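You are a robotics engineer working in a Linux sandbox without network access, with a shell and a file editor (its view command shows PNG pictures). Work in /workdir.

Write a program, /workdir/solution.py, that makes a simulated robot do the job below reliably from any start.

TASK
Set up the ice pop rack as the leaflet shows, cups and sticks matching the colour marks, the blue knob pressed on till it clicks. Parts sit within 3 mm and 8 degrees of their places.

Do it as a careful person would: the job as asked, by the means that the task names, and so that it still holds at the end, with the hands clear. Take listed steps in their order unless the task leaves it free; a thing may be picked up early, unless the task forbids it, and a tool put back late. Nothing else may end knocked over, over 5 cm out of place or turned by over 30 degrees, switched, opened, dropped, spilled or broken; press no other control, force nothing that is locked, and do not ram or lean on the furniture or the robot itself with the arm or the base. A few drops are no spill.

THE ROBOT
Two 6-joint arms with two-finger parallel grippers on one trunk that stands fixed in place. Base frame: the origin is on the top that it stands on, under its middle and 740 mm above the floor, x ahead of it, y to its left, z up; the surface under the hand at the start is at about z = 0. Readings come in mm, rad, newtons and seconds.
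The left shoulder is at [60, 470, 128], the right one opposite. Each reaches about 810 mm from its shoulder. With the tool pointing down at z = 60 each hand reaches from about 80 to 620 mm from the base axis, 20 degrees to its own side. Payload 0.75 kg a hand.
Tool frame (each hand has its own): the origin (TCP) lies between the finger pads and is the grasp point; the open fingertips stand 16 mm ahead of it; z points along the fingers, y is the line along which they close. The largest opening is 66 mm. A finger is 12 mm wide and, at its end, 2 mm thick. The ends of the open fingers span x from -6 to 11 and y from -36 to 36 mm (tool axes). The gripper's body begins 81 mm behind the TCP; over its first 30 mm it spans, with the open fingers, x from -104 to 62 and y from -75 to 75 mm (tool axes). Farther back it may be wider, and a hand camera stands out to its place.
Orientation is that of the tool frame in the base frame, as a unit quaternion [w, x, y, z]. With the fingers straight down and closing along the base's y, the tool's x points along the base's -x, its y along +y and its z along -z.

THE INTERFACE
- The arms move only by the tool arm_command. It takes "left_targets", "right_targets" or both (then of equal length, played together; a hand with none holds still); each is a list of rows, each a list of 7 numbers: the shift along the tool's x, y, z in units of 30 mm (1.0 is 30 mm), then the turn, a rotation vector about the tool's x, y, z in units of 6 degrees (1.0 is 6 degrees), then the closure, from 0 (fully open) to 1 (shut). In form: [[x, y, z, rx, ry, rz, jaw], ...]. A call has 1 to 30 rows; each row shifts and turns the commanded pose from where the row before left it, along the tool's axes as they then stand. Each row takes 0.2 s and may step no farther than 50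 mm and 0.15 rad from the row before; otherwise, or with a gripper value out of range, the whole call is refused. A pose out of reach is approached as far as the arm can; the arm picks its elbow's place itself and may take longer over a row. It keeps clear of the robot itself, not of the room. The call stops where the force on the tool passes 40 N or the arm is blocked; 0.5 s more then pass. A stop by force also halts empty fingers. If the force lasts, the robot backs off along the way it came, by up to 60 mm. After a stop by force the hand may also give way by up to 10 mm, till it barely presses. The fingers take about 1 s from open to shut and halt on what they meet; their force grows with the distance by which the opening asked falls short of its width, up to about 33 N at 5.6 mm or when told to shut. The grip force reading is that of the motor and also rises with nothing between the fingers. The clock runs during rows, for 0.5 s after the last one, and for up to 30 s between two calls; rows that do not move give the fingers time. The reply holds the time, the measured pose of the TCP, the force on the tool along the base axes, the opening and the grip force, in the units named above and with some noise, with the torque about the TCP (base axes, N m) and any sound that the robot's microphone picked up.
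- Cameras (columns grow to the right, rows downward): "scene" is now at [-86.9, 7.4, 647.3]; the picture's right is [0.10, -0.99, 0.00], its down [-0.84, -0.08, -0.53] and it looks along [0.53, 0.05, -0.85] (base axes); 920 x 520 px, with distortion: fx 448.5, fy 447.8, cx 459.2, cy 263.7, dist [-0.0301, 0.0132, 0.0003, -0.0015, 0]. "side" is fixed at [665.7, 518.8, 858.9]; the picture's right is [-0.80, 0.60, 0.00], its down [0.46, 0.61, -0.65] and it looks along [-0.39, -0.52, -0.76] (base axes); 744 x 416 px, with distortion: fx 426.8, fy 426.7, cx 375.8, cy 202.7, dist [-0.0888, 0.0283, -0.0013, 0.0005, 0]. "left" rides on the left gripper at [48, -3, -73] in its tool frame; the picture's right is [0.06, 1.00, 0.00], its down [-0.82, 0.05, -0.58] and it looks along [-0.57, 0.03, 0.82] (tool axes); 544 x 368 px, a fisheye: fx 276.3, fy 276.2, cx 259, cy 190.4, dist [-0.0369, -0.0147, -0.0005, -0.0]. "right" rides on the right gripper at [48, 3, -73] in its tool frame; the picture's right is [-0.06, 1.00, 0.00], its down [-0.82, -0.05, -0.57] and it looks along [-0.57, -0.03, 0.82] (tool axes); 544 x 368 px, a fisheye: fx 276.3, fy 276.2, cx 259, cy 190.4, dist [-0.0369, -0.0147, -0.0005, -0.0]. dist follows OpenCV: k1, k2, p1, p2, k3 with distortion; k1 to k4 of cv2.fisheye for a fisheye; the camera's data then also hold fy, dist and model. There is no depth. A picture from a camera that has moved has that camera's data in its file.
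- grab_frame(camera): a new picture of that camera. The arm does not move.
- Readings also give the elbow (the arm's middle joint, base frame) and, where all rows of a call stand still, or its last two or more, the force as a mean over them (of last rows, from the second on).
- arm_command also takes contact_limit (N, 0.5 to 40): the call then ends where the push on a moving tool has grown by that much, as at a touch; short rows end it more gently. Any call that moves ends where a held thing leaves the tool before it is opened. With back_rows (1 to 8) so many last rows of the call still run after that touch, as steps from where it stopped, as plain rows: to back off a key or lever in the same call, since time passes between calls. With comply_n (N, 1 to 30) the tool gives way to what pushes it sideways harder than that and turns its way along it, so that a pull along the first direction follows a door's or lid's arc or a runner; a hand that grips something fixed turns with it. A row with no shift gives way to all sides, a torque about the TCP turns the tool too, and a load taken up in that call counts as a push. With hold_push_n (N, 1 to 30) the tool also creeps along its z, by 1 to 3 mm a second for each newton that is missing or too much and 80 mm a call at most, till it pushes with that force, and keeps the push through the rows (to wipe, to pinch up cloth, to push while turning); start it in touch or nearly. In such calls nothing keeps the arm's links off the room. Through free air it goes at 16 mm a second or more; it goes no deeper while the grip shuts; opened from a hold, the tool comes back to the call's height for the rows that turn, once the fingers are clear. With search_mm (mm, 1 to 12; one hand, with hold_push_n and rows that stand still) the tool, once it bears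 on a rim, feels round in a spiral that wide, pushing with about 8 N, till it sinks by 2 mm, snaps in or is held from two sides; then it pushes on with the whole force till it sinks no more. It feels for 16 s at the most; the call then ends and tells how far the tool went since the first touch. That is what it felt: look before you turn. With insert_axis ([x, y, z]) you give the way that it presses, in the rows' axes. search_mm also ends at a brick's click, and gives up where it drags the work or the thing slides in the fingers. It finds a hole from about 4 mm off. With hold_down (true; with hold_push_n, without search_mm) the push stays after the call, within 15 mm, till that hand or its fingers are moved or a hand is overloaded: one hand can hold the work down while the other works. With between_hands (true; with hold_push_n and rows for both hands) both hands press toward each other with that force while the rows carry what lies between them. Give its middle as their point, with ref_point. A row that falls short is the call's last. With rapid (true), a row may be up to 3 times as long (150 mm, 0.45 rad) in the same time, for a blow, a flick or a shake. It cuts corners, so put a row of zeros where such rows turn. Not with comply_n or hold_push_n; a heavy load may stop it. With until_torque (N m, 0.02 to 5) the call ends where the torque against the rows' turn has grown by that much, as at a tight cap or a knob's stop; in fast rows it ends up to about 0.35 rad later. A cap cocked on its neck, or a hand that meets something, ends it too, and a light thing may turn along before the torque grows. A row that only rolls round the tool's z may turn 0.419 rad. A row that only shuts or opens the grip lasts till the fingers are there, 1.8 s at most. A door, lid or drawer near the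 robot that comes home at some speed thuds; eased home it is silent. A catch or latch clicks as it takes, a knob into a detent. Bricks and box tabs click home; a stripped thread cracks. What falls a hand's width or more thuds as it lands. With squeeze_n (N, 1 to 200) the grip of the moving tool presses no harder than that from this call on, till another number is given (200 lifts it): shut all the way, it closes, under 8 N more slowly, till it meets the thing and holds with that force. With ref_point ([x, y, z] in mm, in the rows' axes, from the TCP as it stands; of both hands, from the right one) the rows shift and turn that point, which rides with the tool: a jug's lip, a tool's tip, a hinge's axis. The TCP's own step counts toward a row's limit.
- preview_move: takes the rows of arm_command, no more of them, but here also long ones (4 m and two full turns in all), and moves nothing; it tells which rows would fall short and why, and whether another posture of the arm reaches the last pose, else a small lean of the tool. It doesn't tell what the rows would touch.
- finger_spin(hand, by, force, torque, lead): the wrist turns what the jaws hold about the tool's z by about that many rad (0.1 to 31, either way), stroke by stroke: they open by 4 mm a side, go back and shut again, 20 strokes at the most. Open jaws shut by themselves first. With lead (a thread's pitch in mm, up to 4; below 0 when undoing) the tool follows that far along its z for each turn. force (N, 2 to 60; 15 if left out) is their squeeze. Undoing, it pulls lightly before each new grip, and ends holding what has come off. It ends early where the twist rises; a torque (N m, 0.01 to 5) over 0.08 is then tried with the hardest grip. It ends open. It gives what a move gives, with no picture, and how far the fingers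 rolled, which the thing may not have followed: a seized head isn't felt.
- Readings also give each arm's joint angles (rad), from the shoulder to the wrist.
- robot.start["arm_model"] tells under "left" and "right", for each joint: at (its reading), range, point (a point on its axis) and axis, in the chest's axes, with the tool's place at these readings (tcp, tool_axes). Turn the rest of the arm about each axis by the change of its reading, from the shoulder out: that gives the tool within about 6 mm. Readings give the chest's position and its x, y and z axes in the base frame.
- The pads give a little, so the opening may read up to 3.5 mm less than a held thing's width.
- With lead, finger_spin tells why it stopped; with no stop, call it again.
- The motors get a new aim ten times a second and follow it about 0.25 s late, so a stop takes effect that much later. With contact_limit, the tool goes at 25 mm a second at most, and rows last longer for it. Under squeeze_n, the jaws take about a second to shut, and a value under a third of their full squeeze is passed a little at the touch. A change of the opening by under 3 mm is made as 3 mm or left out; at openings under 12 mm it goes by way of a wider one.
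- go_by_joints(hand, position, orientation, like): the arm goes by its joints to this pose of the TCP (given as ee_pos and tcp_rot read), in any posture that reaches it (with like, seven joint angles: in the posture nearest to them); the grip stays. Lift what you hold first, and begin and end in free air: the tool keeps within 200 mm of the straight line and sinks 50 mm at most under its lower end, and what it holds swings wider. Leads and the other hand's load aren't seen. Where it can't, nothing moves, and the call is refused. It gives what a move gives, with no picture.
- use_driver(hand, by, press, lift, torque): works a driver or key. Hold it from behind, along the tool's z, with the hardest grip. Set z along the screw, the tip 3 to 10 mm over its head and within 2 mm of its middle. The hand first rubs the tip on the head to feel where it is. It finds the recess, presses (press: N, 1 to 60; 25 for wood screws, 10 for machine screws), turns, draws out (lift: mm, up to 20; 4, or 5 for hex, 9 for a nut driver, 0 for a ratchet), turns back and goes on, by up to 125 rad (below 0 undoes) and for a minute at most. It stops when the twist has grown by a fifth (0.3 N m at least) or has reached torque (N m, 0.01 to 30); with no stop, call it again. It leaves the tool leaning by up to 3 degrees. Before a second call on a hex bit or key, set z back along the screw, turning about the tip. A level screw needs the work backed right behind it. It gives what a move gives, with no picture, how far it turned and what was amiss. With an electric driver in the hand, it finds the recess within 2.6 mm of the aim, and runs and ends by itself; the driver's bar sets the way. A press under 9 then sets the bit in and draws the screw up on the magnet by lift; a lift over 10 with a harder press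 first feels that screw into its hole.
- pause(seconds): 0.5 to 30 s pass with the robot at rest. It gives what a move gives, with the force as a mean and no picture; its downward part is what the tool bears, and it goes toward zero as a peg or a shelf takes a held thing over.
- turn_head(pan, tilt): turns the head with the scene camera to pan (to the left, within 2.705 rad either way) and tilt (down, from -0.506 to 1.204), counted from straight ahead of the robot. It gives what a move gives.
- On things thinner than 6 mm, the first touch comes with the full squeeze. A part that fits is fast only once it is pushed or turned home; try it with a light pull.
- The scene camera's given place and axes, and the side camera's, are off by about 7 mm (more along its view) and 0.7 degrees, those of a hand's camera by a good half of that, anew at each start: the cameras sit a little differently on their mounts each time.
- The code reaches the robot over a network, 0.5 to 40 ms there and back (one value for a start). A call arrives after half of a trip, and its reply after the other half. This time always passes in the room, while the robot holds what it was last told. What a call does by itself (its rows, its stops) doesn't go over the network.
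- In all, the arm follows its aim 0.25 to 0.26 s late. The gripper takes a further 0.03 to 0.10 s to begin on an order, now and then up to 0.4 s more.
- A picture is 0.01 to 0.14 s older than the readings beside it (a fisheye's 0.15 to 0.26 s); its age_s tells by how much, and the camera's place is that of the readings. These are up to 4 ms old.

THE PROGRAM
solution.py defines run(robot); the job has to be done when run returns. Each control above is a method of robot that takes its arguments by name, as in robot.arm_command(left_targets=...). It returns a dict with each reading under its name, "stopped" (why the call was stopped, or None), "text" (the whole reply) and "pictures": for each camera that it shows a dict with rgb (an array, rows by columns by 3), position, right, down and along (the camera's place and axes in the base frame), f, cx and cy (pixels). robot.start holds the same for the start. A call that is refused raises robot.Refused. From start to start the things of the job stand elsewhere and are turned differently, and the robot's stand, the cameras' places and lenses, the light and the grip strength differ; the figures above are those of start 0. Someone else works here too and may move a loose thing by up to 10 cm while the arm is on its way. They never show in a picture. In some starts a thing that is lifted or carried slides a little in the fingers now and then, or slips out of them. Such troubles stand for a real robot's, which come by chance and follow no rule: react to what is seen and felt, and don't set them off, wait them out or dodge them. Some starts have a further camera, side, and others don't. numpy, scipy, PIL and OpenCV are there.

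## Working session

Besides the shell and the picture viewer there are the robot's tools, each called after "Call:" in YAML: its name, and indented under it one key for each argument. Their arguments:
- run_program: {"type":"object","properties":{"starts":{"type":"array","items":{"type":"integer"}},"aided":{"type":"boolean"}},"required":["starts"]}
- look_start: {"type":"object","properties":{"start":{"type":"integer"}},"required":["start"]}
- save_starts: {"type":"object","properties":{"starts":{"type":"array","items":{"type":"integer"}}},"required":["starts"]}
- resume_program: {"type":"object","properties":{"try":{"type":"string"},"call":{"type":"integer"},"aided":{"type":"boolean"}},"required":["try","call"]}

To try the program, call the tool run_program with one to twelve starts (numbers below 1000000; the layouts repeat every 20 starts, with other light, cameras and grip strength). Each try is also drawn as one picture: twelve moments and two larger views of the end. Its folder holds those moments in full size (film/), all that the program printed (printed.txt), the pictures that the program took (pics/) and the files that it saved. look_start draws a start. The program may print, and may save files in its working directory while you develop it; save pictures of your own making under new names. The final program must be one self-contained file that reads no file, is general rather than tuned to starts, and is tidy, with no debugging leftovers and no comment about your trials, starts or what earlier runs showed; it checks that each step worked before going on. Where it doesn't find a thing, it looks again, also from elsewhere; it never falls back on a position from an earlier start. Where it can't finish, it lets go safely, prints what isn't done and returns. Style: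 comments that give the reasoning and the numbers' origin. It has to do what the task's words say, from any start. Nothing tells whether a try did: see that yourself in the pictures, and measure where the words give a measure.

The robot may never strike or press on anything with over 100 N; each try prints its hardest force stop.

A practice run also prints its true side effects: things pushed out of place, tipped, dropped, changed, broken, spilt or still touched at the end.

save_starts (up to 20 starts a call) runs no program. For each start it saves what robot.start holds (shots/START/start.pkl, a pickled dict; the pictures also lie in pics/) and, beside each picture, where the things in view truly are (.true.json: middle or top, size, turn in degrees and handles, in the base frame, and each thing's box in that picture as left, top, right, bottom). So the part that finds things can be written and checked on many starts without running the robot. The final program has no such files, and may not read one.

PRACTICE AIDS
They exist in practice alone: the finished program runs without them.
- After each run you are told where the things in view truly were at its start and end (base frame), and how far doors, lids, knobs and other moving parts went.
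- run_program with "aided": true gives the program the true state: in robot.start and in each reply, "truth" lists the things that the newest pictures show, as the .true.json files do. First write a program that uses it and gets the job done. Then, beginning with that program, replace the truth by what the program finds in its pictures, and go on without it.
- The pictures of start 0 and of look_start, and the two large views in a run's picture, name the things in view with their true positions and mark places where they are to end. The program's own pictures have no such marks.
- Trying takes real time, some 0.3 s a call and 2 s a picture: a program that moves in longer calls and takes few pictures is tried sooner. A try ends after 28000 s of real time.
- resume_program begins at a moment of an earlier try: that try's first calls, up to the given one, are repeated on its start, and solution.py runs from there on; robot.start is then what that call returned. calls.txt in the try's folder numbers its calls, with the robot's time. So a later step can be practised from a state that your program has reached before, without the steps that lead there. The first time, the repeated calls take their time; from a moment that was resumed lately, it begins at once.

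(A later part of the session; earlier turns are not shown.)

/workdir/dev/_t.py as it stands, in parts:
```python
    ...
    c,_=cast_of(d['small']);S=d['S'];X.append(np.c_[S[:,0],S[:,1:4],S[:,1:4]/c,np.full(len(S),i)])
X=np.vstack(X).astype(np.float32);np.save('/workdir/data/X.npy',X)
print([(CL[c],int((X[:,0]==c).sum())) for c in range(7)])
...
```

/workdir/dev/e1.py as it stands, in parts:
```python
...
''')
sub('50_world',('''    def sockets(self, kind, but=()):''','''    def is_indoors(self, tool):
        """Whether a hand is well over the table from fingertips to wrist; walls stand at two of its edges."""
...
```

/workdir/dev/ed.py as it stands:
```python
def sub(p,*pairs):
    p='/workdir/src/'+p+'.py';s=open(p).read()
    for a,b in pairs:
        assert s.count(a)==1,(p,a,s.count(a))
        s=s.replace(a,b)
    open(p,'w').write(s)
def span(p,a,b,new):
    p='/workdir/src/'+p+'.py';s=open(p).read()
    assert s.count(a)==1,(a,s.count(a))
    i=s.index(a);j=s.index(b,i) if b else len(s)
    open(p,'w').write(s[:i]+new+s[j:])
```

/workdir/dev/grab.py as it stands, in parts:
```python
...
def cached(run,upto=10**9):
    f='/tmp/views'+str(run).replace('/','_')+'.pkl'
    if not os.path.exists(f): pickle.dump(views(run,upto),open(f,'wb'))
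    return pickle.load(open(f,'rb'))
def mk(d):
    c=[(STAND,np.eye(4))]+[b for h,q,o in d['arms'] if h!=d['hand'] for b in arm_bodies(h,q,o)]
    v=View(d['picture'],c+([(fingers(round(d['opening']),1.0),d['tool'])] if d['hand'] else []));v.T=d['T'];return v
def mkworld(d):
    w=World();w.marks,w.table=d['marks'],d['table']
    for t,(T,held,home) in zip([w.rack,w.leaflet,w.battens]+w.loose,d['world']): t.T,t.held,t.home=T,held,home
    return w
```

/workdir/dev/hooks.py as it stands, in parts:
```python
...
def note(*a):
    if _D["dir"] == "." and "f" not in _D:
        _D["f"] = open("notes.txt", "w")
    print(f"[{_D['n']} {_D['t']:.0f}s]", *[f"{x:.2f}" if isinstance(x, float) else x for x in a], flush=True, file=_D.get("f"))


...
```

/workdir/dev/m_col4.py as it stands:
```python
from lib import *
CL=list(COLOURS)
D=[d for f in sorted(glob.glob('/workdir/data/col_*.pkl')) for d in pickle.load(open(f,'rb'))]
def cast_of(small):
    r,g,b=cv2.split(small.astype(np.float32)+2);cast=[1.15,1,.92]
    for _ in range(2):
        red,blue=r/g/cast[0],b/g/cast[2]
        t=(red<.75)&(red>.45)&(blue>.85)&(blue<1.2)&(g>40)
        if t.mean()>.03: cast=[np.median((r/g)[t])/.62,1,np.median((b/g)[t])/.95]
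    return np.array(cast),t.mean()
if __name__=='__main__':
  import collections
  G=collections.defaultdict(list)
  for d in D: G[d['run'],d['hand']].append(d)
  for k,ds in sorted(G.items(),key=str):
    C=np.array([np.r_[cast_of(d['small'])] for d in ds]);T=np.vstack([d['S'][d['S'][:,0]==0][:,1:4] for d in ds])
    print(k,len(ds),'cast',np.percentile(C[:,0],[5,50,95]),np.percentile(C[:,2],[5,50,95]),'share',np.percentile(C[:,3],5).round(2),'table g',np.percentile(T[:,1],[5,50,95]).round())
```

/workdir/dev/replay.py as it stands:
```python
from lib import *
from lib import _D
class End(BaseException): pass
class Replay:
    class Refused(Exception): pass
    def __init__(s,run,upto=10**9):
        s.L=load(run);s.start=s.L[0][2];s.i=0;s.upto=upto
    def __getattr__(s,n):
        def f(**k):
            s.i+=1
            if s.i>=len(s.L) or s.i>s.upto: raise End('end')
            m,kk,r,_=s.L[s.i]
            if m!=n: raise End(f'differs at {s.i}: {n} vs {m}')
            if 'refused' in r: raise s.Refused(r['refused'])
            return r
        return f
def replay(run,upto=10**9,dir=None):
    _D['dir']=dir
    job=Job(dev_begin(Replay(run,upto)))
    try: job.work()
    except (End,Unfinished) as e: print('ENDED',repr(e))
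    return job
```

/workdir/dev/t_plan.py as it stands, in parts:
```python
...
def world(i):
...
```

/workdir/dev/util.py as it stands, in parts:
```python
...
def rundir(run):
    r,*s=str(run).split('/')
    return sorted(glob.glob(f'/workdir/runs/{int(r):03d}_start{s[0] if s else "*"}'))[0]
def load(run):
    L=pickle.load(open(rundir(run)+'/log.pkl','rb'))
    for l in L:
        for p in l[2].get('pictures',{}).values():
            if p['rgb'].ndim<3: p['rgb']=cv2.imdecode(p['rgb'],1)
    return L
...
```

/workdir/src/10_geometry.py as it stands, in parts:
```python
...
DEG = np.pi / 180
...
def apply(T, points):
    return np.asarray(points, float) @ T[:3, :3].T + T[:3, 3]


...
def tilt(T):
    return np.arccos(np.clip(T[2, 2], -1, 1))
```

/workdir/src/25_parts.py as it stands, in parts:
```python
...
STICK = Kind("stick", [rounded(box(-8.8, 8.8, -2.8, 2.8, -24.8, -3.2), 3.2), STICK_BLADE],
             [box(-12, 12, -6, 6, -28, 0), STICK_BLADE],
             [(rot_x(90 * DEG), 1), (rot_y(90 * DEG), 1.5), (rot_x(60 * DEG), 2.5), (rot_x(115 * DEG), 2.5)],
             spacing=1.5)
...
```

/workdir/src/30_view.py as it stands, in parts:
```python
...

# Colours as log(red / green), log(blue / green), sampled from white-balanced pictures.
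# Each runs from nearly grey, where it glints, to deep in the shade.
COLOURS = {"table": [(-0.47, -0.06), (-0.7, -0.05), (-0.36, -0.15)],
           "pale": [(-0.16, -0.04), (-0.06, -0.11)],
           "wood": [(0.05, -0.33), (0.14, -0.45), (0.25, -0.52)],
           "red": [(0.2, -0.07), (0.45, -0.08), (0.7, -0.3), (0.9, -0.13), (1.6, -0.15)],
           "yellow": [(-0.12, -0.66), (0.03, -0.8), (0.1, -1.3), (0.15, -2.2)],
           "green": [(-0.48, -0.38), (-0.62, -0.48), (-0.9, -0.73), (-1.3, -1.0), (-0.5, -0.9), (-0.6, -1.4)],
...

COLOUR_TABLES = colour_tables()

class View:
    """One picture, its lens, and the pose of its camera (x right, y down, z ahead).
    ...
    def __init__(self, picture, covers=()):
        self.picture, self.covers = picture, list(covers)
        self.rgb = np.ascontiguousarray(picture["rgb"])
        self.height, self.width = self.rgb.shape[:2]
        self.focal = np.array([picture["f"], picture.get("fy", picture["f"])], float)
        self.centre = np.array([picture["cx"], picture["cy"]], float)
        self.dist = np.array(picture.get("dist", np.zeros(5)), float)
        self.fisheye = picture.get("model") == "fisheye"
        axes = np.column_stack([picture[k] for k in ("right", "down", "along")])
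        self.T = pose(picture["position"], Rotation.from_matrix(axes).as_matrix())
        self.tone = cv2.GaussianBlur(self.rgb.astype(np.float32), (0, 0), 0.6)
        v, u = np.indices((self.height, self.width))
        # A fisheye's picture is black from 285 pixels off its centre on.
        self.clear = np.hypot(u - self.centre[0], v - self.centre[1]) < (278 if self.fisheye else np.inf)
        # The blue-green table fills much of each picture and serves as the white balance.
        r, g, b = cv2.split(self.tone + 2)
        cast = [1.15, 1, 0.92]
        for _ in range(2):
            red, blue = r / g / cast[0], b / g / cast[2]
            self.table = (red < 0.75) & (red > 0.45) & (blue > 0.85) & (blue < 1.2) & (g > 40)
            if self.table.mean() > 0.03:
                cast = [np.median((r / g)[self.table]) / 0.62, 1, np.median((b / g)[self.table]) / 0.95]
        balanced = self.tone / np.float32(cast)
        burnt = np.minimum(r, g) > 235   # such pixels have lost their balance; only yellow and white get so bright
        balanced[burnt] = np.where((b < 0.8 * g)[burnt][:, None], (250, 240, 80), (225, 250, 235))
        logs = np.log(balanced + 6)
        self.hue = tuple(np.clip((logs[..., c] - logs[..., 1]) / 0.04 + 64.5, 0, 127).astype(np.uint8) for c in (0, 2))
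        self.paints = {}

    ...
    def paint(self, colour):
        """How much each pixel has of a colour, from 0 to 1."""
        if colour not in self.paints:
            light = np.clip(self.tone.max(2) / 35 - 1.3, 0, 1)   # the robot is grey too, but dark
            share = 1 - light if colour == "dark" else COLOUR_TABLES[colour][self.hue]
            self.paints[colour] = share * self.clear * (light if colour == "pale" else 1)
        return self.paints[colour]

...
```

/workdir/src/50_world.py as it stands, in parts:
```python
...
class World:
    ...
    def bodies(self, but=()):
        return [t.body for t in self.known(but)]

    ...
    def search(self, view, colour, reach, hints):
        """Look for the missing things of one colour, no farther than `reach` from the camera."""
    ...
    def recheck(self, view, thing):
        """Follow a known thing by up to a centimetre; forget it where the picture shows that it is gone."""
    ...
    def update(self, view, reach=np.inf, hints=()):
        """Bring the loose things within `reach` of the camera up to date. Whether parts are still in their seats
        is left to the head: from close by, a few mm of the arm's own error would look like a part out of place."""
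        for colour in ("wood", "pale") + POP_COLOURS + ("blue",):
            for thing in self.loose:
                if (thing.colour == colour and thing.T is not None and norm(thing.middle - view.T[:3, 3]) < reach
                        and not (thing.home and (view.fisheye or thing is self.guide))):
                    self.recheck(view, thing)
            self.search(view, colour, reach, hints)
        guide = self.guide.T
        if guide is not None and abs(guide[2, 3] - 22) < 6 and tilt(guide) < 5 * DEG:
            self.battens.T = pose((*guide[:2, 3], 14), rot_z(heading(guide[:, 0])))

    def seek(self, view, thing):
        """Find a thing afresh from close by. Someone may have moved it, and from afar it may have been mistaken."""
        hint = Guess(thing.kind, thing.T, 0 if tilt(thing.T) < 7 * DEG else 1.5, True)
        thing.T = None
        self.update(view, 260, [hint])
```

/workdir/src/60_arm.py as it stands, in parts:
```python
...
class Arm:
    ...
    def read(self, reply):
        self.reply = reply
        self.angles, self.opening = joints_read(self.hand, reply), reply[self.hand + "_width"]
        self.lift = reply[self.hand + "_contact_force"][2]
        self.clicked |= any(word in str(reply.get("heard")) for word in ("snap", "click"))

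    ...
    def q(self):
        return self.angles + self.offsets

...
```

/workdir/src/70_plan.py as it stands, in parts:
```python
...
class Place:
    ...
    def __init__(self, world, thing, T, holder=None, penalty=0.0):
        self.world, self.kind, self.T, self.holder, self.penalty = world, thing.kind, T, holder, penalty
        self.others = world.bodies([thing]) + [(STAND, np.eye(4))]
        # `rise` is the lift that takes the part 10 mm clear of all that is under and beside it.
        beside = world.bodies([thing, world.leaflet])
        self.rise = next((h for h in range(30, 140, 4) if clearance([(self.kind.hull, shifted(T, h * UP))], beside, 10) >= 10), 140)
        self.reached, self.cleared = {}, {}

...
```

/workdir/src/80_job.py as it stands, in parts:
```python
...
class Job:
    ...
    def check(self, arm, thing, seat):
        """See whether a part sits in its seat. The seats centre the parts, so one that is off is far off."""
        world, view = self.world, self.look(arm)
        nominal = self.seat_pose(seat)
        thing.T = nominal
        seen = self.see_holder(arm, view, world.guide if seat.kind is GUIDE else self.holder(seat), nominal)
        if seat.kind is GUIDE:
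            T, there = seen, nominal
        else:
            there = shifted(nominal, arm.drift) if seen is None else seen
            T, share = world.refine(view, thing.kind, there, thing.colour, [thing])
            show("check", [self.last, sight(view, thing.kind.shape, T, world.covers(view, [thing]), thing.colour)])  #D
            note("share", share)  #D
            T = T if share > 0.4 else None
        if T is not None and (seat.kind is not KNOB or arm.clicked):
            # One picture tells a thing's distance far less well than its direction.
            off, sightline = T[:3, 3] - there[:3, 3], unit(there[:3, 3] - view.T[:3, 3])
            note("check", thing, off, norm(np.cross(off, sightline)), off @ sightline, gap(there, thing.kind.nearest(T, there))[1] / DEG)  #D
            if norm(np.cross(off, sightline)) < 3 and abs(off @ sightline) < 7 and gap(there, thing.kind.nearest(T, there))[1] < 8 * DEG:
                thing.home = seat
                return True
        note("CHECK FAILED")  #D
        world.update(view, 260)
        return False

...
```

View /tmp/a.png

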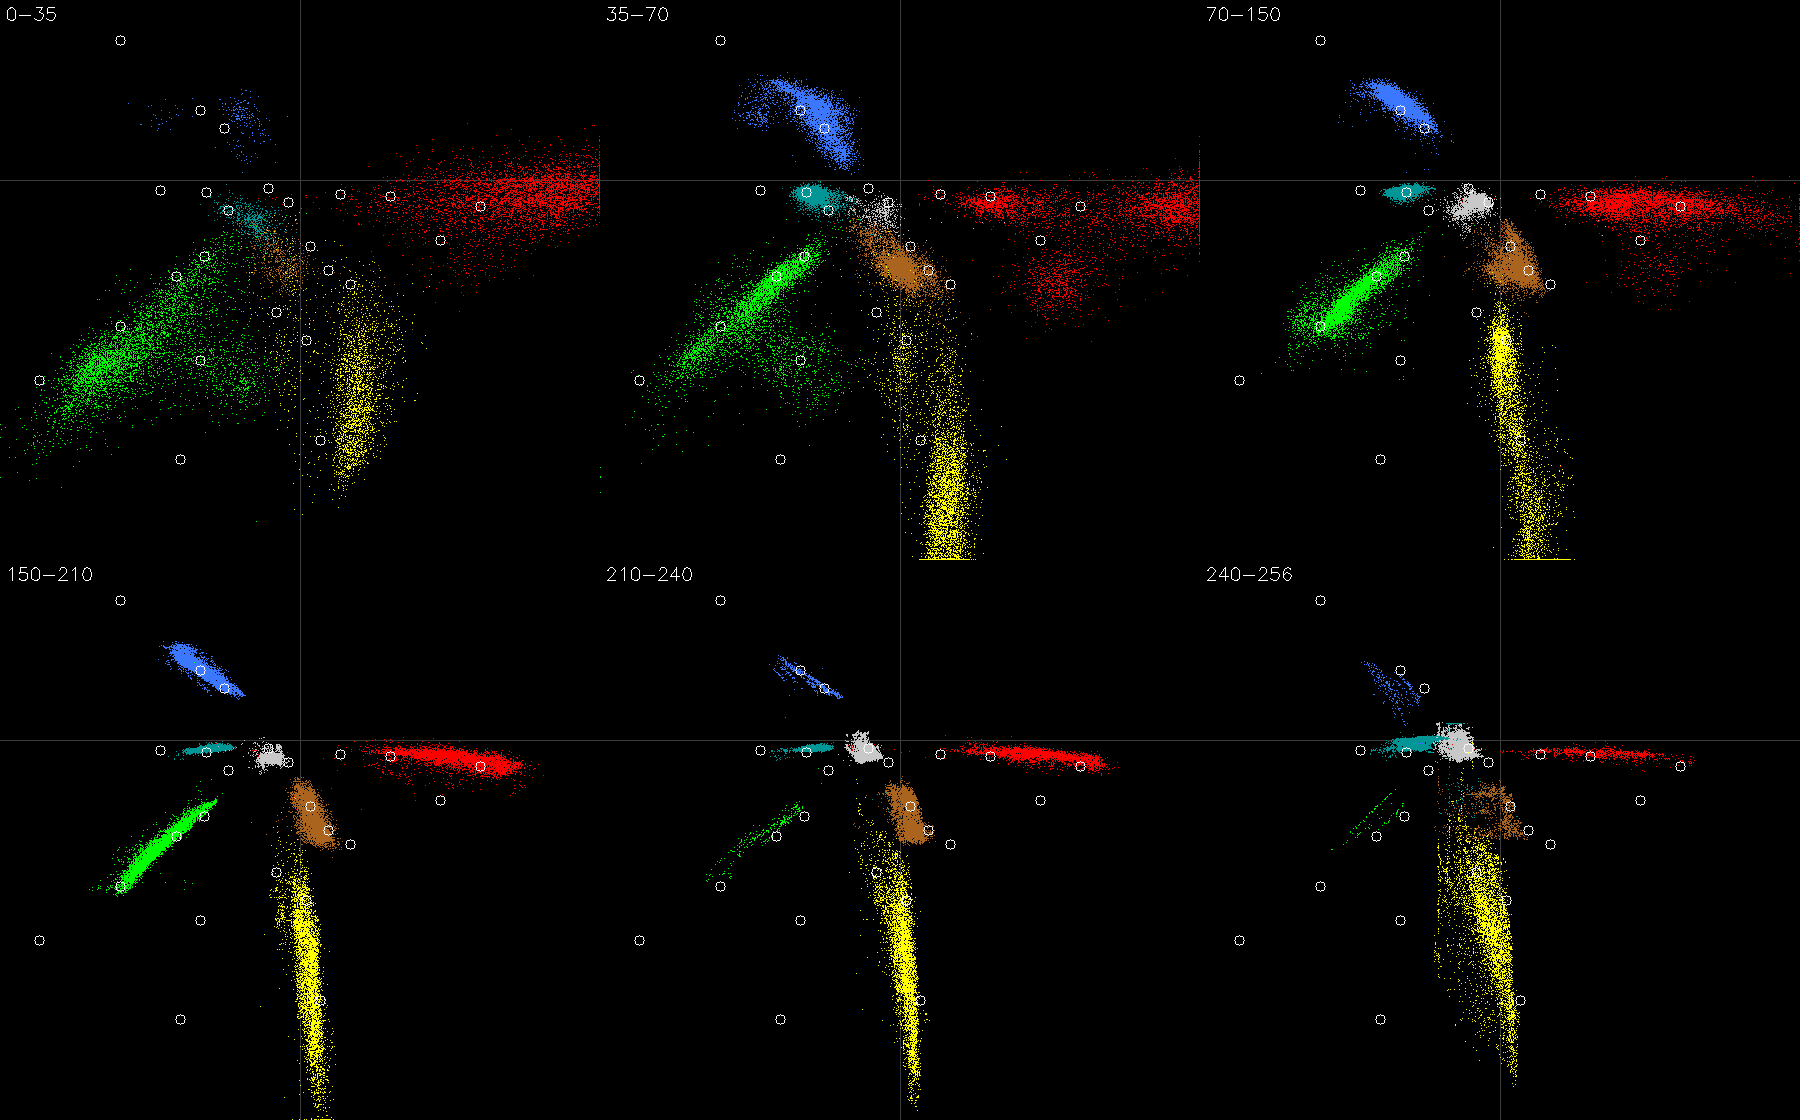

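```bash
cd /workdir; cat > dev/m_col5.py <<'EOF'
from lib import *
from scipy.optimize import minimize
from scipy.cluster.vq import kmeans2
CL=list(COLOURS);X=np.load('/workdir/data/X.npy');rng=np.random.default_rng(0)
y=X[:,0].astype(int);B=X[:,1:4].max(1);L=np.log(X[:,4:7]+6);U=np.c_[L[:,0]-L[:,1],L[:,2]-L[:,1]]
edges=[0,35,70,150,210,240,252,257];band=np.digitize(B,edges)-1
def old():
    bal=X[:,4:7].copy();r,g,b=(X[:,1:4]+2).T;burnt=np.minimum(r,g)>235
    bal[burnt]=np.where((b<.8*g)[burnt][:,None],(250,240,80),(225,250,235));l=np.log(bal+6)
    h=tuple(np.clip((l[:,c]-l[:,1])/.04+64.5,0,127).astype(int) for c in(0,2))
    return np.array([COLOUR_TABLES[c][h] for c in CL]).T
def table(P):
    for c in range(7): print(f'{CL[c]:7s}',*[f'{(P[m,c]<.5).mean()*100:5.1f}' if (m:=(y==c)&(band==b)).sum()>30 else '    -' for b in range(7)],'| taken from others',*[f'{(P[(y!=c)&(band==b),c]>.5).mean()*100:4.1f}' for b in range(7)])
table(old())
def height(B): return np.interp(B,(0,70,210,255),(0,.2,.35,.6))
F=np.c_[U,height(B)]
I=np.concatenate([rng.choice(m,min(2500,3*len(m))) for c in range(7) for b in range(7) if len(m:=np.flatnonzero((y==c)&(band==b)))>30])
Ft=F[I]+np.c_[rng.normal(0,.025,(len(I),2)),np.zeros(len(I))];yt=y[I]
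# the robot's own dark grey counts as pale
n=3000;Ft=np.vstack([Ft,np.c_[rng.normal((-.12,-.02),.07,(n,2)),height(rng.uniform(10,70,n))]]);yt=np.r_[yt,np.ones(n,int)]
K=[4,4,5,6,8,7,4];cls=np.repeat(range(7),K)
def init(c,k):
    f=Ft[yt==c];c0=np.array([-.15,-.1,0]);d=norm((f-c0)[:,:2],axis=1);w=1/(d+.2)**2
    f=f[rng.choice(len(f),6000,p=w/w.sum())];return kmeans2(f,k,minit='++',seed=1,iter=30)[0]
P0=np.vstack([init(c,k) for c,k in enumerate(K)]);tau=.05
def probs(P,F):
    d=np.sqrt(((F[:,None]-P)**2).sum(2)+1e-9);j=np.array([np.flatnonzero(cls==c)[d[:,cls==c].argmin(1)] for c in range(7)]).T
    dm=np.take_along_axis(d,j,1);e=np.exp(-(dm-dm.min(1,keepdims=True))/tau);return e/e.sum(1,keepdims=True),j,dm
def loss(p):
    P=p.reshape(-1,3);q,j,dm=probs(P,Ft);py=q[np.arange(len(q)),yt];l=-np.log(py+.05).mean()
    g=q.copy();g[np.arange(len(q)),yt]-=1;g*=(py/(py+.05))[:,None]/len(q)*(-1/tau);G=np.zeros_like(P)
    for c in range(7): np.add.at(G,j[:,c],(g[:,c]/dm[:,c])[:,None]*(P[j[:,c]]-Ft))
    lam=.06;return l+lam*((P-P0)**2).sum(),(G+2*lam*(P-P0)).ravel()
P=minimize(loss,P0.ravel(),jac=True,method='L-BFGS-B',options=dict(maxiter=60)).x.reshape(-1,3)
P[:,2]=P[:,2].clip(0,.6);Bp=(np.interp(P[:,2],(0,.2,.35,.6),(0,70,210,255))/5).round()*5;P=np.c_[P[:,:2].round(2),height(Bp)]
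print();table(np.vstack([probs(P,F[i:i+100000])[0] for i in range(0,len(F),100000)]))
for c in range(7): print(f'"{CL[c]}":',[(float(a),float(b),int(w)) for a,b,w in sorted(np.c_[P[:,:2],Bp][cls==c].tolist(),key=lambda r:r[2])])
EOF
time dev/py m_col5.py
```

```text
table    41.3   1.2   0.0   0.0   0.2   2.4  27.2 | taken from others  0.5  0.3  0.2  0.1  0.1  0.0  0.1
pale     61.1  22.1   4.2   0.3   0.1   0.0   0.0 | taken from others  0.6  0.3  0.1  0.1  0.2  1.0 14.6
wood     44.0  10.8   2.4   1.1   1.0   3.9  41.1 | taken from others  1.5  0.5  0.1  0.0  0.1  0.0  0.0
red       0.4   0.3   0.3   0.6   0.8   6.3   4.0 | taken from others  0.0  0.0  0.0  0.0  0.0  0.0  0.0
yellow   16.3   2.0   0.4   0.2   0.6   0.5   1.3 | taken from others  2.2  0.5  0.1  0.0  0.0  0.0  0.3
green     3.8   0.8   0.2   0.2   1.0   2.1   8.5 | taken from others  0.1  0.0  0.0  0.0  0.0  0.0  0.0
blue      4.7   3.1   0.5   0.7   0.0   0.0  19.9 | taken from others  0.0  0.0  0.0  0.0  0.0  0.0  0.0

table    14.1   1.6   0.0   0.0   0.2   2.5  11.9 | taken from others  0.9  0.2  0.1  0.1  0.0  0.0  2.6
pale     77.8  14.2   0.4   0.3   0.0   0.1   4.9 | taken from others  0.2  0.3  0.1  0.0  0.1  0.7  5.1
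wood     21.0   5.4   0.8   0.2   0.1   1.1  22.2 | taken from others  1.1  0.5  0.1  0.1  0.2  0.1  0.1
red       0.5   0.5   0.4   0.7   0.8   6.3   2.1 | taken from others  0.0  0.0  0.0  0.0  0.0  0.0  0.0
yellow    7.0   2.4   0.6   0.5   1.3   1.7   2.1 | taken from others  0.7  0.2  0.0  0.0  0.0  0.1  0.3
green     2.8   0.6   0.3   0.2   1.0   2.1  10.6 | taken from others  0.1  0.0  0.0  0.0  0.0  0.0  0.0
blue      2.6   1.5   0.5   0.7   0.0   0.0  19.5 | taken from others  0.0  0.0  0.0  0.0  0.0  0.0  0.0
"table": [(-0.28, -0.21, 0), (-0.46, -0.08, 65), (-0.46, -0.04, 210), (-0.44, -0.03, 250)]
"pale": [(-0.11, -0.03, 45), (-0.13, -0.11, 110), (-0.15, -0.06, 230), (-0.17, -0.04, 250)]
"wood": [(-0.14, -0.42, 45), (0.07, -0.47, 80), (0.04, -0.34, 210), (0.06, -0.39, 240), (-0.07, -0.31, 250)]
"red": [(1.26, -0.1, 45), (0.79, -0.32, 50), (0.48, -0.09, 100), (0.79, -0.09, 215), (0.38, -0.06, 245), (0.05, 0.02, 255)]
"yellow": [(0.28, -0.86, 20), (0.25, -1.26, 40), (-0.06, -0.72, 100), (0.17, -1.73, 105), (-0.01, -0.93, 220), (0.03, -1.24, 225), (-0.12, -0.68, 245), (-0.17, -0.24, 255)]
"green": [(-0.45, -0.88, 30), (-0.99, -0.94, 30), (-0.44, -0.43, 45), (-0.57, -0.48, 55), (-0.82, -0.68, 90), (-0.7, -0.52, 160), (-0.55, -0.38, 215)]
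"blue": [(-0.33, 0.25, 50), (-0.52, 0.38, 125), (-0.38, 0.28, 215), (-0.51, 0.25, 250)]
real	0m10.579s
user	0m10.014s
sys	0m0.553s
```

```bash
cd /workdir; cat > dev/_t.py <<'EOF'
from m_col4 import *
X=np.load('/workdir/data/X.npy');B=X[:,1:4].max(1);y=X[:,0].astype(int)
import collections
for c in (0,2,3,4,5,6):
    m=(y==c)&(B>245);f=X[m];
    print(CL[c],m.sum())
    from scipy.cluster.vq import kmeans2
    C,l=kmeans2(f[:,1:4].astype(float),8,minit='++',seed=0)
    for k in np.argsort(-C.sum(1)):
        src=collections.Counter((D[int(i)]['run'],D[int(i)]['n'],D[int(i)]['caller']) for i in f[l==k,7]).most_common(2)
        print('   ',C[k].round(),(l==k).sum(),src)
for run,n,pts in (('22/70',171,[(195,383)]),('22/70',445,[(890-598,250),(890-598,360)]),('22/76',106,[(905-598,730-404),(855-598,700-404)])):
    L=pickle.load(open(rundir(run)+'/log.pkl','rb'));p=L[n][2]['pictures'];p=p[list(p)[0]];p['rgb']=cv2.imdecode(p['rgb'],1)
    v=View(p)
    for x,yy in pts:
        u,w=543-int(x/1.1),367-int(yy/1.1)
        print(run,v.tone[w,u].round(),cast_of(v.tone[2::6,2::6])[0],{c:round(float(v.paint(c)[w,u]),2) for c in COLOURS if v.paint(c)[w,u]>.1})
EOF
dev/py _t.py
```

```text
table 6365
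    [252. 254. 253.] 416 [(('22/70', 497, 'check'), 55), (('22/70', 398, 'look_again'), 46)]
    [240. 255. 255.] 811 [(('22/70', 265, 'look_again'), 49), (('22/70', 274, 'look_again'), 48)]
    [229. 255. 255.] 1406 [(('22/70', 265, 'look_again'), 89), (('22/70', 274, 'look_again'), 59)]
    [218. 255. 254.] 1511 [(('22/70', 277, 'look_again'), 69), (('22/70', 483, 'look_again'), 50)]
    [206. 254. 252.] 1216 [(('22/70', 173, 'take'), 60), (('22/70', 426, 'look_again'), 52)]
    [204. 250. 237.] 401 [(('16/37', 191, 'take'), 45), (('22/70', 126, 'look_again'), 32)]
    [191. 251. 241.] 462 [(('22/72', 172, 'take'), 39), (('22/70', 253, 'take'), 36)]
    [254. 235. 175.] 142 [(('22/70', 499, 'take'), 39), (('22/70', 447, 'take'), 26)]
wood 774
    [255. 249. 196.] 24 [(('22/70', 416, 'take'), 18), (('22/70', 445, 'take'), 5)]
    [254. 243. 159.] 61 [(('22/70', 116, 'take'), 19), (('22/70', 356, 'check'), 10)]
    [254. 219. 162.] 68 [(('22/70', 445, 'take'), 14), (('22/73', 306, 'look_again'), 11)]
    [254. 220. 146.] 62 [(('22/70', 220, 'take'), 7), (('22/70', 356, 'check'), 7)]
    [253. 205. 149.] 138 [(('16/38', 185, 'take'), 23), (('22/73', 306, 'look_again'), 11)]
    [252. 204. 135.] 164 [(('22/70', 499, 'take'), 18), (('16/23', 103, 'take'), 12)]
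    [251. 195. 126.] 160 [(('22/70', 499, 'take'), 18), (('16/24', 378, 'take'), 14)]
    [248. 185. 113.] 97 [(('19/40', 144, 'take'), 17), (('22/73', 130, 'take'), 14)]
red 748
    [253. 244. 225.] 9 [(('19/40', 542, 'look_again'), 3), (('19/40', 508, 'check'), 2)]
    [250. 236. 215.] 18 [(('19/40', 508, 'check'), 13), (('19/40', 537, 'look_again'), 2)]
    [254. 174. 162.] 41 [(('22/70', 499, 'take'), 21), (('16/37', 191, 'take'), 5)]
    [253. 153. 140.] 86 [(('22/70', 501, 'take'), 13), (('16/37', 191, 'take'), 12)]
    [253. 129. 118.] 197 [(('16/24', 434, 'take'), 18), (('19/43', 199, 'take'), 17)]
    [252. 113. 103.] 181 [(('16/24', 481, 'take'), 14), (('16/23', 192, 'take'), 13)]
    [251.  98.  88.] 162 [(('22/73', 379, 'check'), 13), (('19/59', 52, 'take'), 12)]
    [250.  85.  73.] 54 [(('22/70', 325, 'take'), 12), (('16/24', 266, 'take'), 7)]
yellow 5438
    [253. 253. 191.] 113 [(('22/70', 265, 'look_again'), 23), (('16/33', 53, 'take'), 21)]
    [253. 241. 128.] 685 [(('16/24', 378, 'take'), 28), (('22/70', 416, 'take'), 22)]
    [254. 242.  95.] 562 [(('22/70', 416, 'take'), 31), (('16/24', 54, 'take'), 28)]
    [252. 219. 102.] 817 [(('19/43', 170, 'take'), 33), (('16/23', 161, 'take'), 28)]
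    [252. 211.  81.] 1102 [(('22/66', 124, 'take'), 33), (('16/24', 342, 'take'), 25)]
    [254. 224.  61.] 299 [(('16/24', 179, 'take'), 30), (('22/70', 358, 'take'), 20)]
    [252. 201.  65.] 1076 [(('16/21', 391, 'take'), 31), (('16/24', 342, 'take'), 28)]
    [251. 196.  44.] 784 [(('16/23', 47, 'check'), 47), (('16/23', 49, 'take'), 34)]
green 68
    [250. 254. 246.] 1 [(('22/70', 443, 'check'), 1)]
    [202. 255. 196.] 8 [(('22/70', 416, 'take'), 5), (('22/70', 265, 'look_again'), 3)]
    [191. 254. 185.] 16 [(('22/70', 416, 'take'), 9), (('16/38', 149, 'take'), 5)]
    [184. 253. 177.] 19 [(('22/70', 416, 'take'), 7), (('16/38', 149, 'take'), 5)]
    [175. 255. 172.] 3 [(('22/70', 416, 'take'), 2), (('22/70', 171, 'take'), 1)]
    [177. 248. 168.] 6 [(('16/38', 149, 'take'), 3), (('22/70', 196, 'check'), 2)]
    [169. 252. 166.] 8 [(('22/70', 171, 'take'), 4), (('22/70', 247, 'check'), 2)]
    [164. 249. 158.] 7 [(('22/70', 497, 'check'), 3), (('16/38', 149, 'take'), 1)]
blue 301
    [230. 255. 255.] 42 [(('22/70', 171, 'take'), 42)]
    [193. 228. 255.] 8 [(('22/70', 430, 'look_again'), 7), (('22/70', 497, 'check'), 1)]
    [176. 213. 254.] 31 [(('22/70', 292, 'take'), 7), (('22/70', 430, 'look_again'), 7)]
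    [164. 204. 254.] 55 [(('22/70', 292, 'take'), 11), (('22/70', 430, 'look_again'), 10)]
    [152. 197. 254.] 42 [(('22/70', 471, 'check'), 9), (('22/70', 497, 'check'), 9)]
    [146. 189. 251.] 49 [(('22/70', 292, 'take'), 15), (('22/70', 471, 'check'), 8)]
    [133. 187. 254.] 44 [(('22/70', 497, 'check'), 13), (('22/70', 471, 'check'), 10)]
    [122. 175. 253.] 30 [(('22/70', 471, 'check'), 12), (('22/70', 509, 'look_again'), 11)]
22/70 [234. 255. 255.] [1.4  1.   1.02] {'pale': 0.97}
22/70 [254. 219. 164.] [1.3  1.   1.01] {'pale': 0.44, 'wood': 0.47}
22/70 [239. 198. 150.] [1.3  1.   1.01] {'pale': 0.33, 'wood': 0.63}
22/76 [229. 232. 181.] [1.23 1.   0.97] {'table': 0.45, 'pale': 0.48}
22/76 [230. 234. 173.] [1.23 1.   0.97] {'table': 0.43, 'pale': 0.32, 'wood': 0.16}
```

```bash
cd /workdir; python - <<'EOF'
s=open('/workdir/dev/m_col5.py').read()
s=s.replace("y=X[:,0].astype(int);B=","""X[(X[:,0]==0)&(X[:,1]>245)&(X[:,3]<200),0]=2
X=X[~((X[:,0]>=3)&(X[:,1:4].min(1)>210))]
def fake(c,rgb,cast,n):
    r=np.array(rgb)*rng.uniform(.9,1.06,(n,1))+rng.normal(0,2,(n,3));r=r.clip(0,255);return np.c_[np.full(n,c),r,r/cast,np.zeros(n)]
X=np.vstack([X,fake(4,(229,232,181),(1.23,1,.97),1500),fake(4,(230,234,168),(1.23,1,.97),1500),fake(2,(254,219,164),(1.3,1,1.01),400),fake(2,(239,198,150),(1.3,1,1.01),400),fake(5,(24,24,6),(1.19,1,.94),300)])
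y=X[:,0].astype(int);B=""")
s=s.replace("K=[4,4,5,6,8,7,4]","K=[4,4,5,5,8,7,4]")
open('/workdir/dev/m_col5.py','w').write(s)
EOF
dev/py m_col5.py | tail -15
```

```text
table    14.1   1.5   0.0   0.0   0.2   0.9  10.1 | taken from others  0.9  0.3  0.1  0.1  0.0  0.0  2.7
pale     66.7  14.0   0.5   0.3   0.0   0.1   4.0 | taken from others  0.3  0.2  0.1  0.0  0.2  0.2  5.0
wood     27.7   6.3   0.7   0.2   0.3   1.0   8.7 | taken from others  0.9  0.5  0.2  0.1  0.1  0.2  0.1
red       0.6   1.0   0.5   0.7   0.8   2.3   0.2 | taken from others  0.0  0.0  0.0  0.0  0.0  0.0  0.0
yellow    4.9   2.5   1.2   1.2   2.8   5.3   2.7 | taken from others  1.1  0.3  0.0  0.0  0.0  0.0  0.1
green     3.4   0.6   0.3   0.2   1.0   0.0   8.7 | taken from others  0.1  0.0  0.0  0.0  0.0  0.0  0.0
blue      0.9   1.1   0.5   0.7   0.0   0.0   2.9 | taken from others  0.0  0.0  0.0  0.0  0.0  0.0  0.0
"table": [(-0.28, -0.22, 0), (-0.46, -0.08, 70), (-0.45, -0.05, 210), (-0.44, -0.03, 250)]
"pale": [(-0.09, -0.07, 55), (-0.14, -0.1, 150), (-0.15, -0.04, 230), (-0.17, -0.03, 250)]
"wood": [(-0.13, -0.43, 35), (0.07, -0.46, 65), (0.03, -0.32, 215), (0.04, -0.37, 240), (-0.1, -0.32, 255)]
"red": [(1.15, -0.13, 50), (0.49, -0.11, 85), (0.76, -0.13, 210), (0.09, 0.02, 235), (0.4, -0.06, 245)]
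"yellow": [(0.04, -0.56, 0), (0.29, -1.05, 30), (0.2, -1.74, 75), (-0.01, -0.84, 130), (0.08, -1.32, 190), (-0.27, -0.32, 230), (-0.13, -0.69, 245), (-0.03, -0.98, 245)]
"green": [(-0.39, -0.93, 30), (-0.67, -0.75, 35), (-1.0, -0.93, 35), (-0.45, -0.43, 40), (-0.63, -0.49, 105), (-0.81, -0.63, 125), (-0.54, -0.38, 220)]
"blue": [(-0.35, 0.26, 50), (-0.53, 0.38, 120), (-0.38, 0.29, 210), (-0.52, 0.27, 250)]
```

```bash
cd /workdir; cat > dev/_e.py <<'EOF'
from ed import *
span('30_view',"# Colours as log(red","COLOUR_TABLES =",'''# Colours as log(red / green), log(blue / green) and brightness, sampled from white-balanced pictures.
# Each runs from deep in the shade to nearly white, where it glints or burns out.
COLOURS = {"table": [(-0.28, -0.22, 0), (-0.46, -0.08, 70), (-0.45, -0.05, 210), (-0.44, -0.03, 250)],
           "pale": [(-0.09, -0.07, 55), (-0.14, -0.1, 150), (-0.15, -0.04, 230), (-0.17, -0.03, 250)],
           "wood": [(-0.13, -0.43, 35), (0.07, -0.46, 65), (0.03, -0.32, 215), (0.04, -0.37, 240), (-0.1, -0.32, 255)],
           "red": [(1.15, -0.13, 50), (0.49, -0.11, 85), (0.76, -0.13, 210), (0.09, 0.02, 235), (0.4, -0.06, 245)],
           "yellow": [(0.04, -0.56, 0), (0.29, -1.05, 30), (0.2, -1.74, 75), (-0.01, -0.84, 130), (0.08, -1.32, 190),
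                      (-0.27, -0.32, 230), (-0.13, -0.69, 245), (-0.03, -0.98, 245)],
           "green": [(-0.39, -0.93, 30), (-0.67, -0.75, 35), (-1.0, -0.93, 35), (-0.45, -0.43, 40), (-0.63, -0.49, 105),
                     (-0.81, -0.63, 125), (-0.54, -0.38, 220)],
           "blue": [(-0.35, 0.26, 50), (-0.53, 0.38, 120), (-0.38, 0.29, 210), (-0.52, 0.27, 250)]}
POP_COLOURS = ("red", "yellow", "green")


def colour_cell(red, blue, brightness):
    """A colour's place on a grid of 128 x 128 x 16. Brightness counts most at its ends, where it changes the hue."""
    return red / 0.04 + 64, blue / 0.04 + 64, np.interp(brightness, (0, 70, 210, 255), (0, 5, 8.75, 15))


def colour_tables():
    """Each colour's share of a pixel, for each cell of that grid; the nearest sample takes the most."""
    grid = np.stack(np.indices((128, 128, 16)), -1)
    near = np.array([np.exp(-0.8 * np.min([norm(grid - colour_cell(*s), axis=-1) for s in samples], 0))
                     for samples in COLOURS.values()])
    return dict(zip(COLOURS, (near / near.sum(0)).astype(np.float32)))


''')
span('30_view',"        balanced = self.tone /","        self.paints = {}",'''        r, g, b = cv2.split(np.log(self.tone / np.float32(cast) + 6))
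        self.cells = tuple(np.clip(c + 0.5, 0, 127).astype(np.uint8) for c in colour_cell(r - g, b - g, self.tone.max(2)))
''')
sub('30_view',("COLOUR_TABLES[colour][self.hue]","COLOUR_TABLES[colour][self.cells]"))
sub('50_world',('''        for colour in ("wood", "pale") + POP_COLOURS + ("blue",):
            for thing in self.loose:
                if (thing.colour == colour and thing.T is not None and norm(thing.middle - view.T[:3, 3]) < reach
                        and not (thing.home and (view.fisheye or thing is self.guide))):
                    self.recheck(view, thing)
            self.search(view, colour, reach, hints)
''','''        for colour in ("wood", "pale") + POP_COLOURS + ("blue",):
            before = {t: t.T for t in self.loose if t.colour == colour and t.T is not None}
            for thing in before:
                if norm(thing.middle - view.T[:3, 3]) < reach and not (thing.home and (view.fisheye or thing is self.guide)):
                    self.recheck(view, thing)
            self.search(view, colour, reach, hints)
            # Glare can blind a hand's camera to a thing, which is then in the way all the same.
            for thing, T in before.items():
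                if view.fisheye and thing.T is None:
                    thing.T = T
'''))
sub('80_job',('''        note("CHECK FAILED")  #D
        world.update(view, 260)
''','''        note("CHECK FAILED")  #D
        world.seek(view, thing)
'''))
sub('70_plan',('''        # `rise` is the lift that takes the part 10 mm clear of all that is under and beside it.
        beside = world.bodies([thing, world.leaflet])
        self.rise = next((h for h in range(30, 140, 4) if''','''        # `rise` is the lift that takes the part 10 mm clear of all that is under and beside it.
        # A stick that stands has its blade in a slot, whether that has been seen or not.
        beside, least = world.bodies([thing, world.leaflet]), 66 if thing.kind is STICK and tilt(T) < 7 * DEG else 30
        self.rise = next((h for h in range(least, 140, 4) if'''))
EOF
dev/py _e.py; cat > dev/t_views.py <<'EOF'
# python t_views.py RUN/START ... : redo every world update offline; list what gets lost or moves
from grab import *
orc=World.recheck
def rc(s,v,t):
    was=t.T;orc(s,v,t)
    if t.T is None: print(run,n,c,t,'fails its recheck')
World.recheck=rc
for run in sys.argv[1:]:
    V=cached(run);prev=None;tot=0
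    for n in sorted(V):
        d=V[n];c=d['caller']
        if c not in('take','survey','hunt'): prev=n;continue
        first=c=='take' and not (prev is not None and V[prev]['caller']=='take' and n-prev==2 and 'hover' not in ''.join(glob.glob(rundir(run)+f'/v{n:04d}_*')));prev=n
        v=mk(d);w=mkworld(d);old={t:t.T for t in w.loose};tot+=1
        if c=='take':
            thing=w.loose[d['handled']]
            if thing.T is None: continue
            w.seek(v,thing) if first else w.recheck(v,thing)
        else: w.update(v,np.inf if c=='survey' else 400)
        for t in w.loose:
            o=old[t]
            if o is not None and t.T is None: print(run,n,c,t,'LOST')
            elif o is not None and (norm(t.middle-apply(o,t.kind.hull.middle))>12 or o[:3,2]@t.T[:3,2]<.96): print(run,n,c,t,'moved',t.middle-apply(o,t.kind.hull.middle),round(tilt(o)/DEG),round(tilt(t.T)/DEG))
            elif o is None and t.T is not None and c=='take': print(run,n,c,t,'new',t.middle)
    print('#',run,tot,flush=True)
EOF
cat > dev/all_views.sh <<'EOF'
cd /workdir
A="22/60 22/63 22/66 22/68 22/69 22/70 22/72 22/73 22/75 22/76 22/77 22/78 16/20 16/21 16/23 16/24 16/26 16/29"; B="16/30 16/32 16/33 16/35 16/37 16/38 19/40 19/41 19/42 19/43 19/44 19/45 19/47 19/51 19/54 19/56 19/58 19/59"
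dev/py t_views.py $A > /tmp/va.txt 2>&1 & dev/py t_views.py $B > /tmp/vb.txt 2>&1; wait; cat /tmp/va.txt /tmp/vb.txt | grep -v '^#' | cut -c1-150; cat /tmp/va.txt /tmp/vb.txt | grep -c '^#'
EOF
time bash dev/all_views.sh
```

```text
22/69 222 take the knob fails its recheck
22/69 222 take the knob LOST
22/70 171 take the knob fails its recheck
22/70 251 take the guide LOST
22/70 473 take the stick rest new [ 245.94 -365.46   30.43]
22/73 228 take the guide moved [  1.36 -88.7  -14.22] 0 0
22/75 138 take the guide moved [-10.66   0.44  14.54] 0 2
22/75 201 take the guide moved [  7.97   0.04 -13.75] 0 0
22/76 108 take the yellow cup moved [-6.56 -3.46 -7.05] 178 0
16/30 267 take the knob fails its recheck
16/30 267 take the knob LOST
16/33 53 take the yellow cup moved [-2.55 -0.49  8.78] 0 173
19/40 646 survey the red stick fails its recheck
19/40 646 survey the red stick moved [15.19 -6.8  41.02] 0 33
19/44 21 take the red cup moved [  7.63 -14.42 -14.02] 30 83
19/45 196 take the guide new [233.8  -29.22  18.17]
19/45 258 take the knob moved [-7.42  1.75  4.21] 72 0
19/45 322 take the stick rest new [ 270.47 -286.3    30.75]
19/51 186 take the red cup moved [-5.07  6.29  8.89] 22 2
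36
real	8m49.617s
user	10m51.713s
sys	0m5.129s
```

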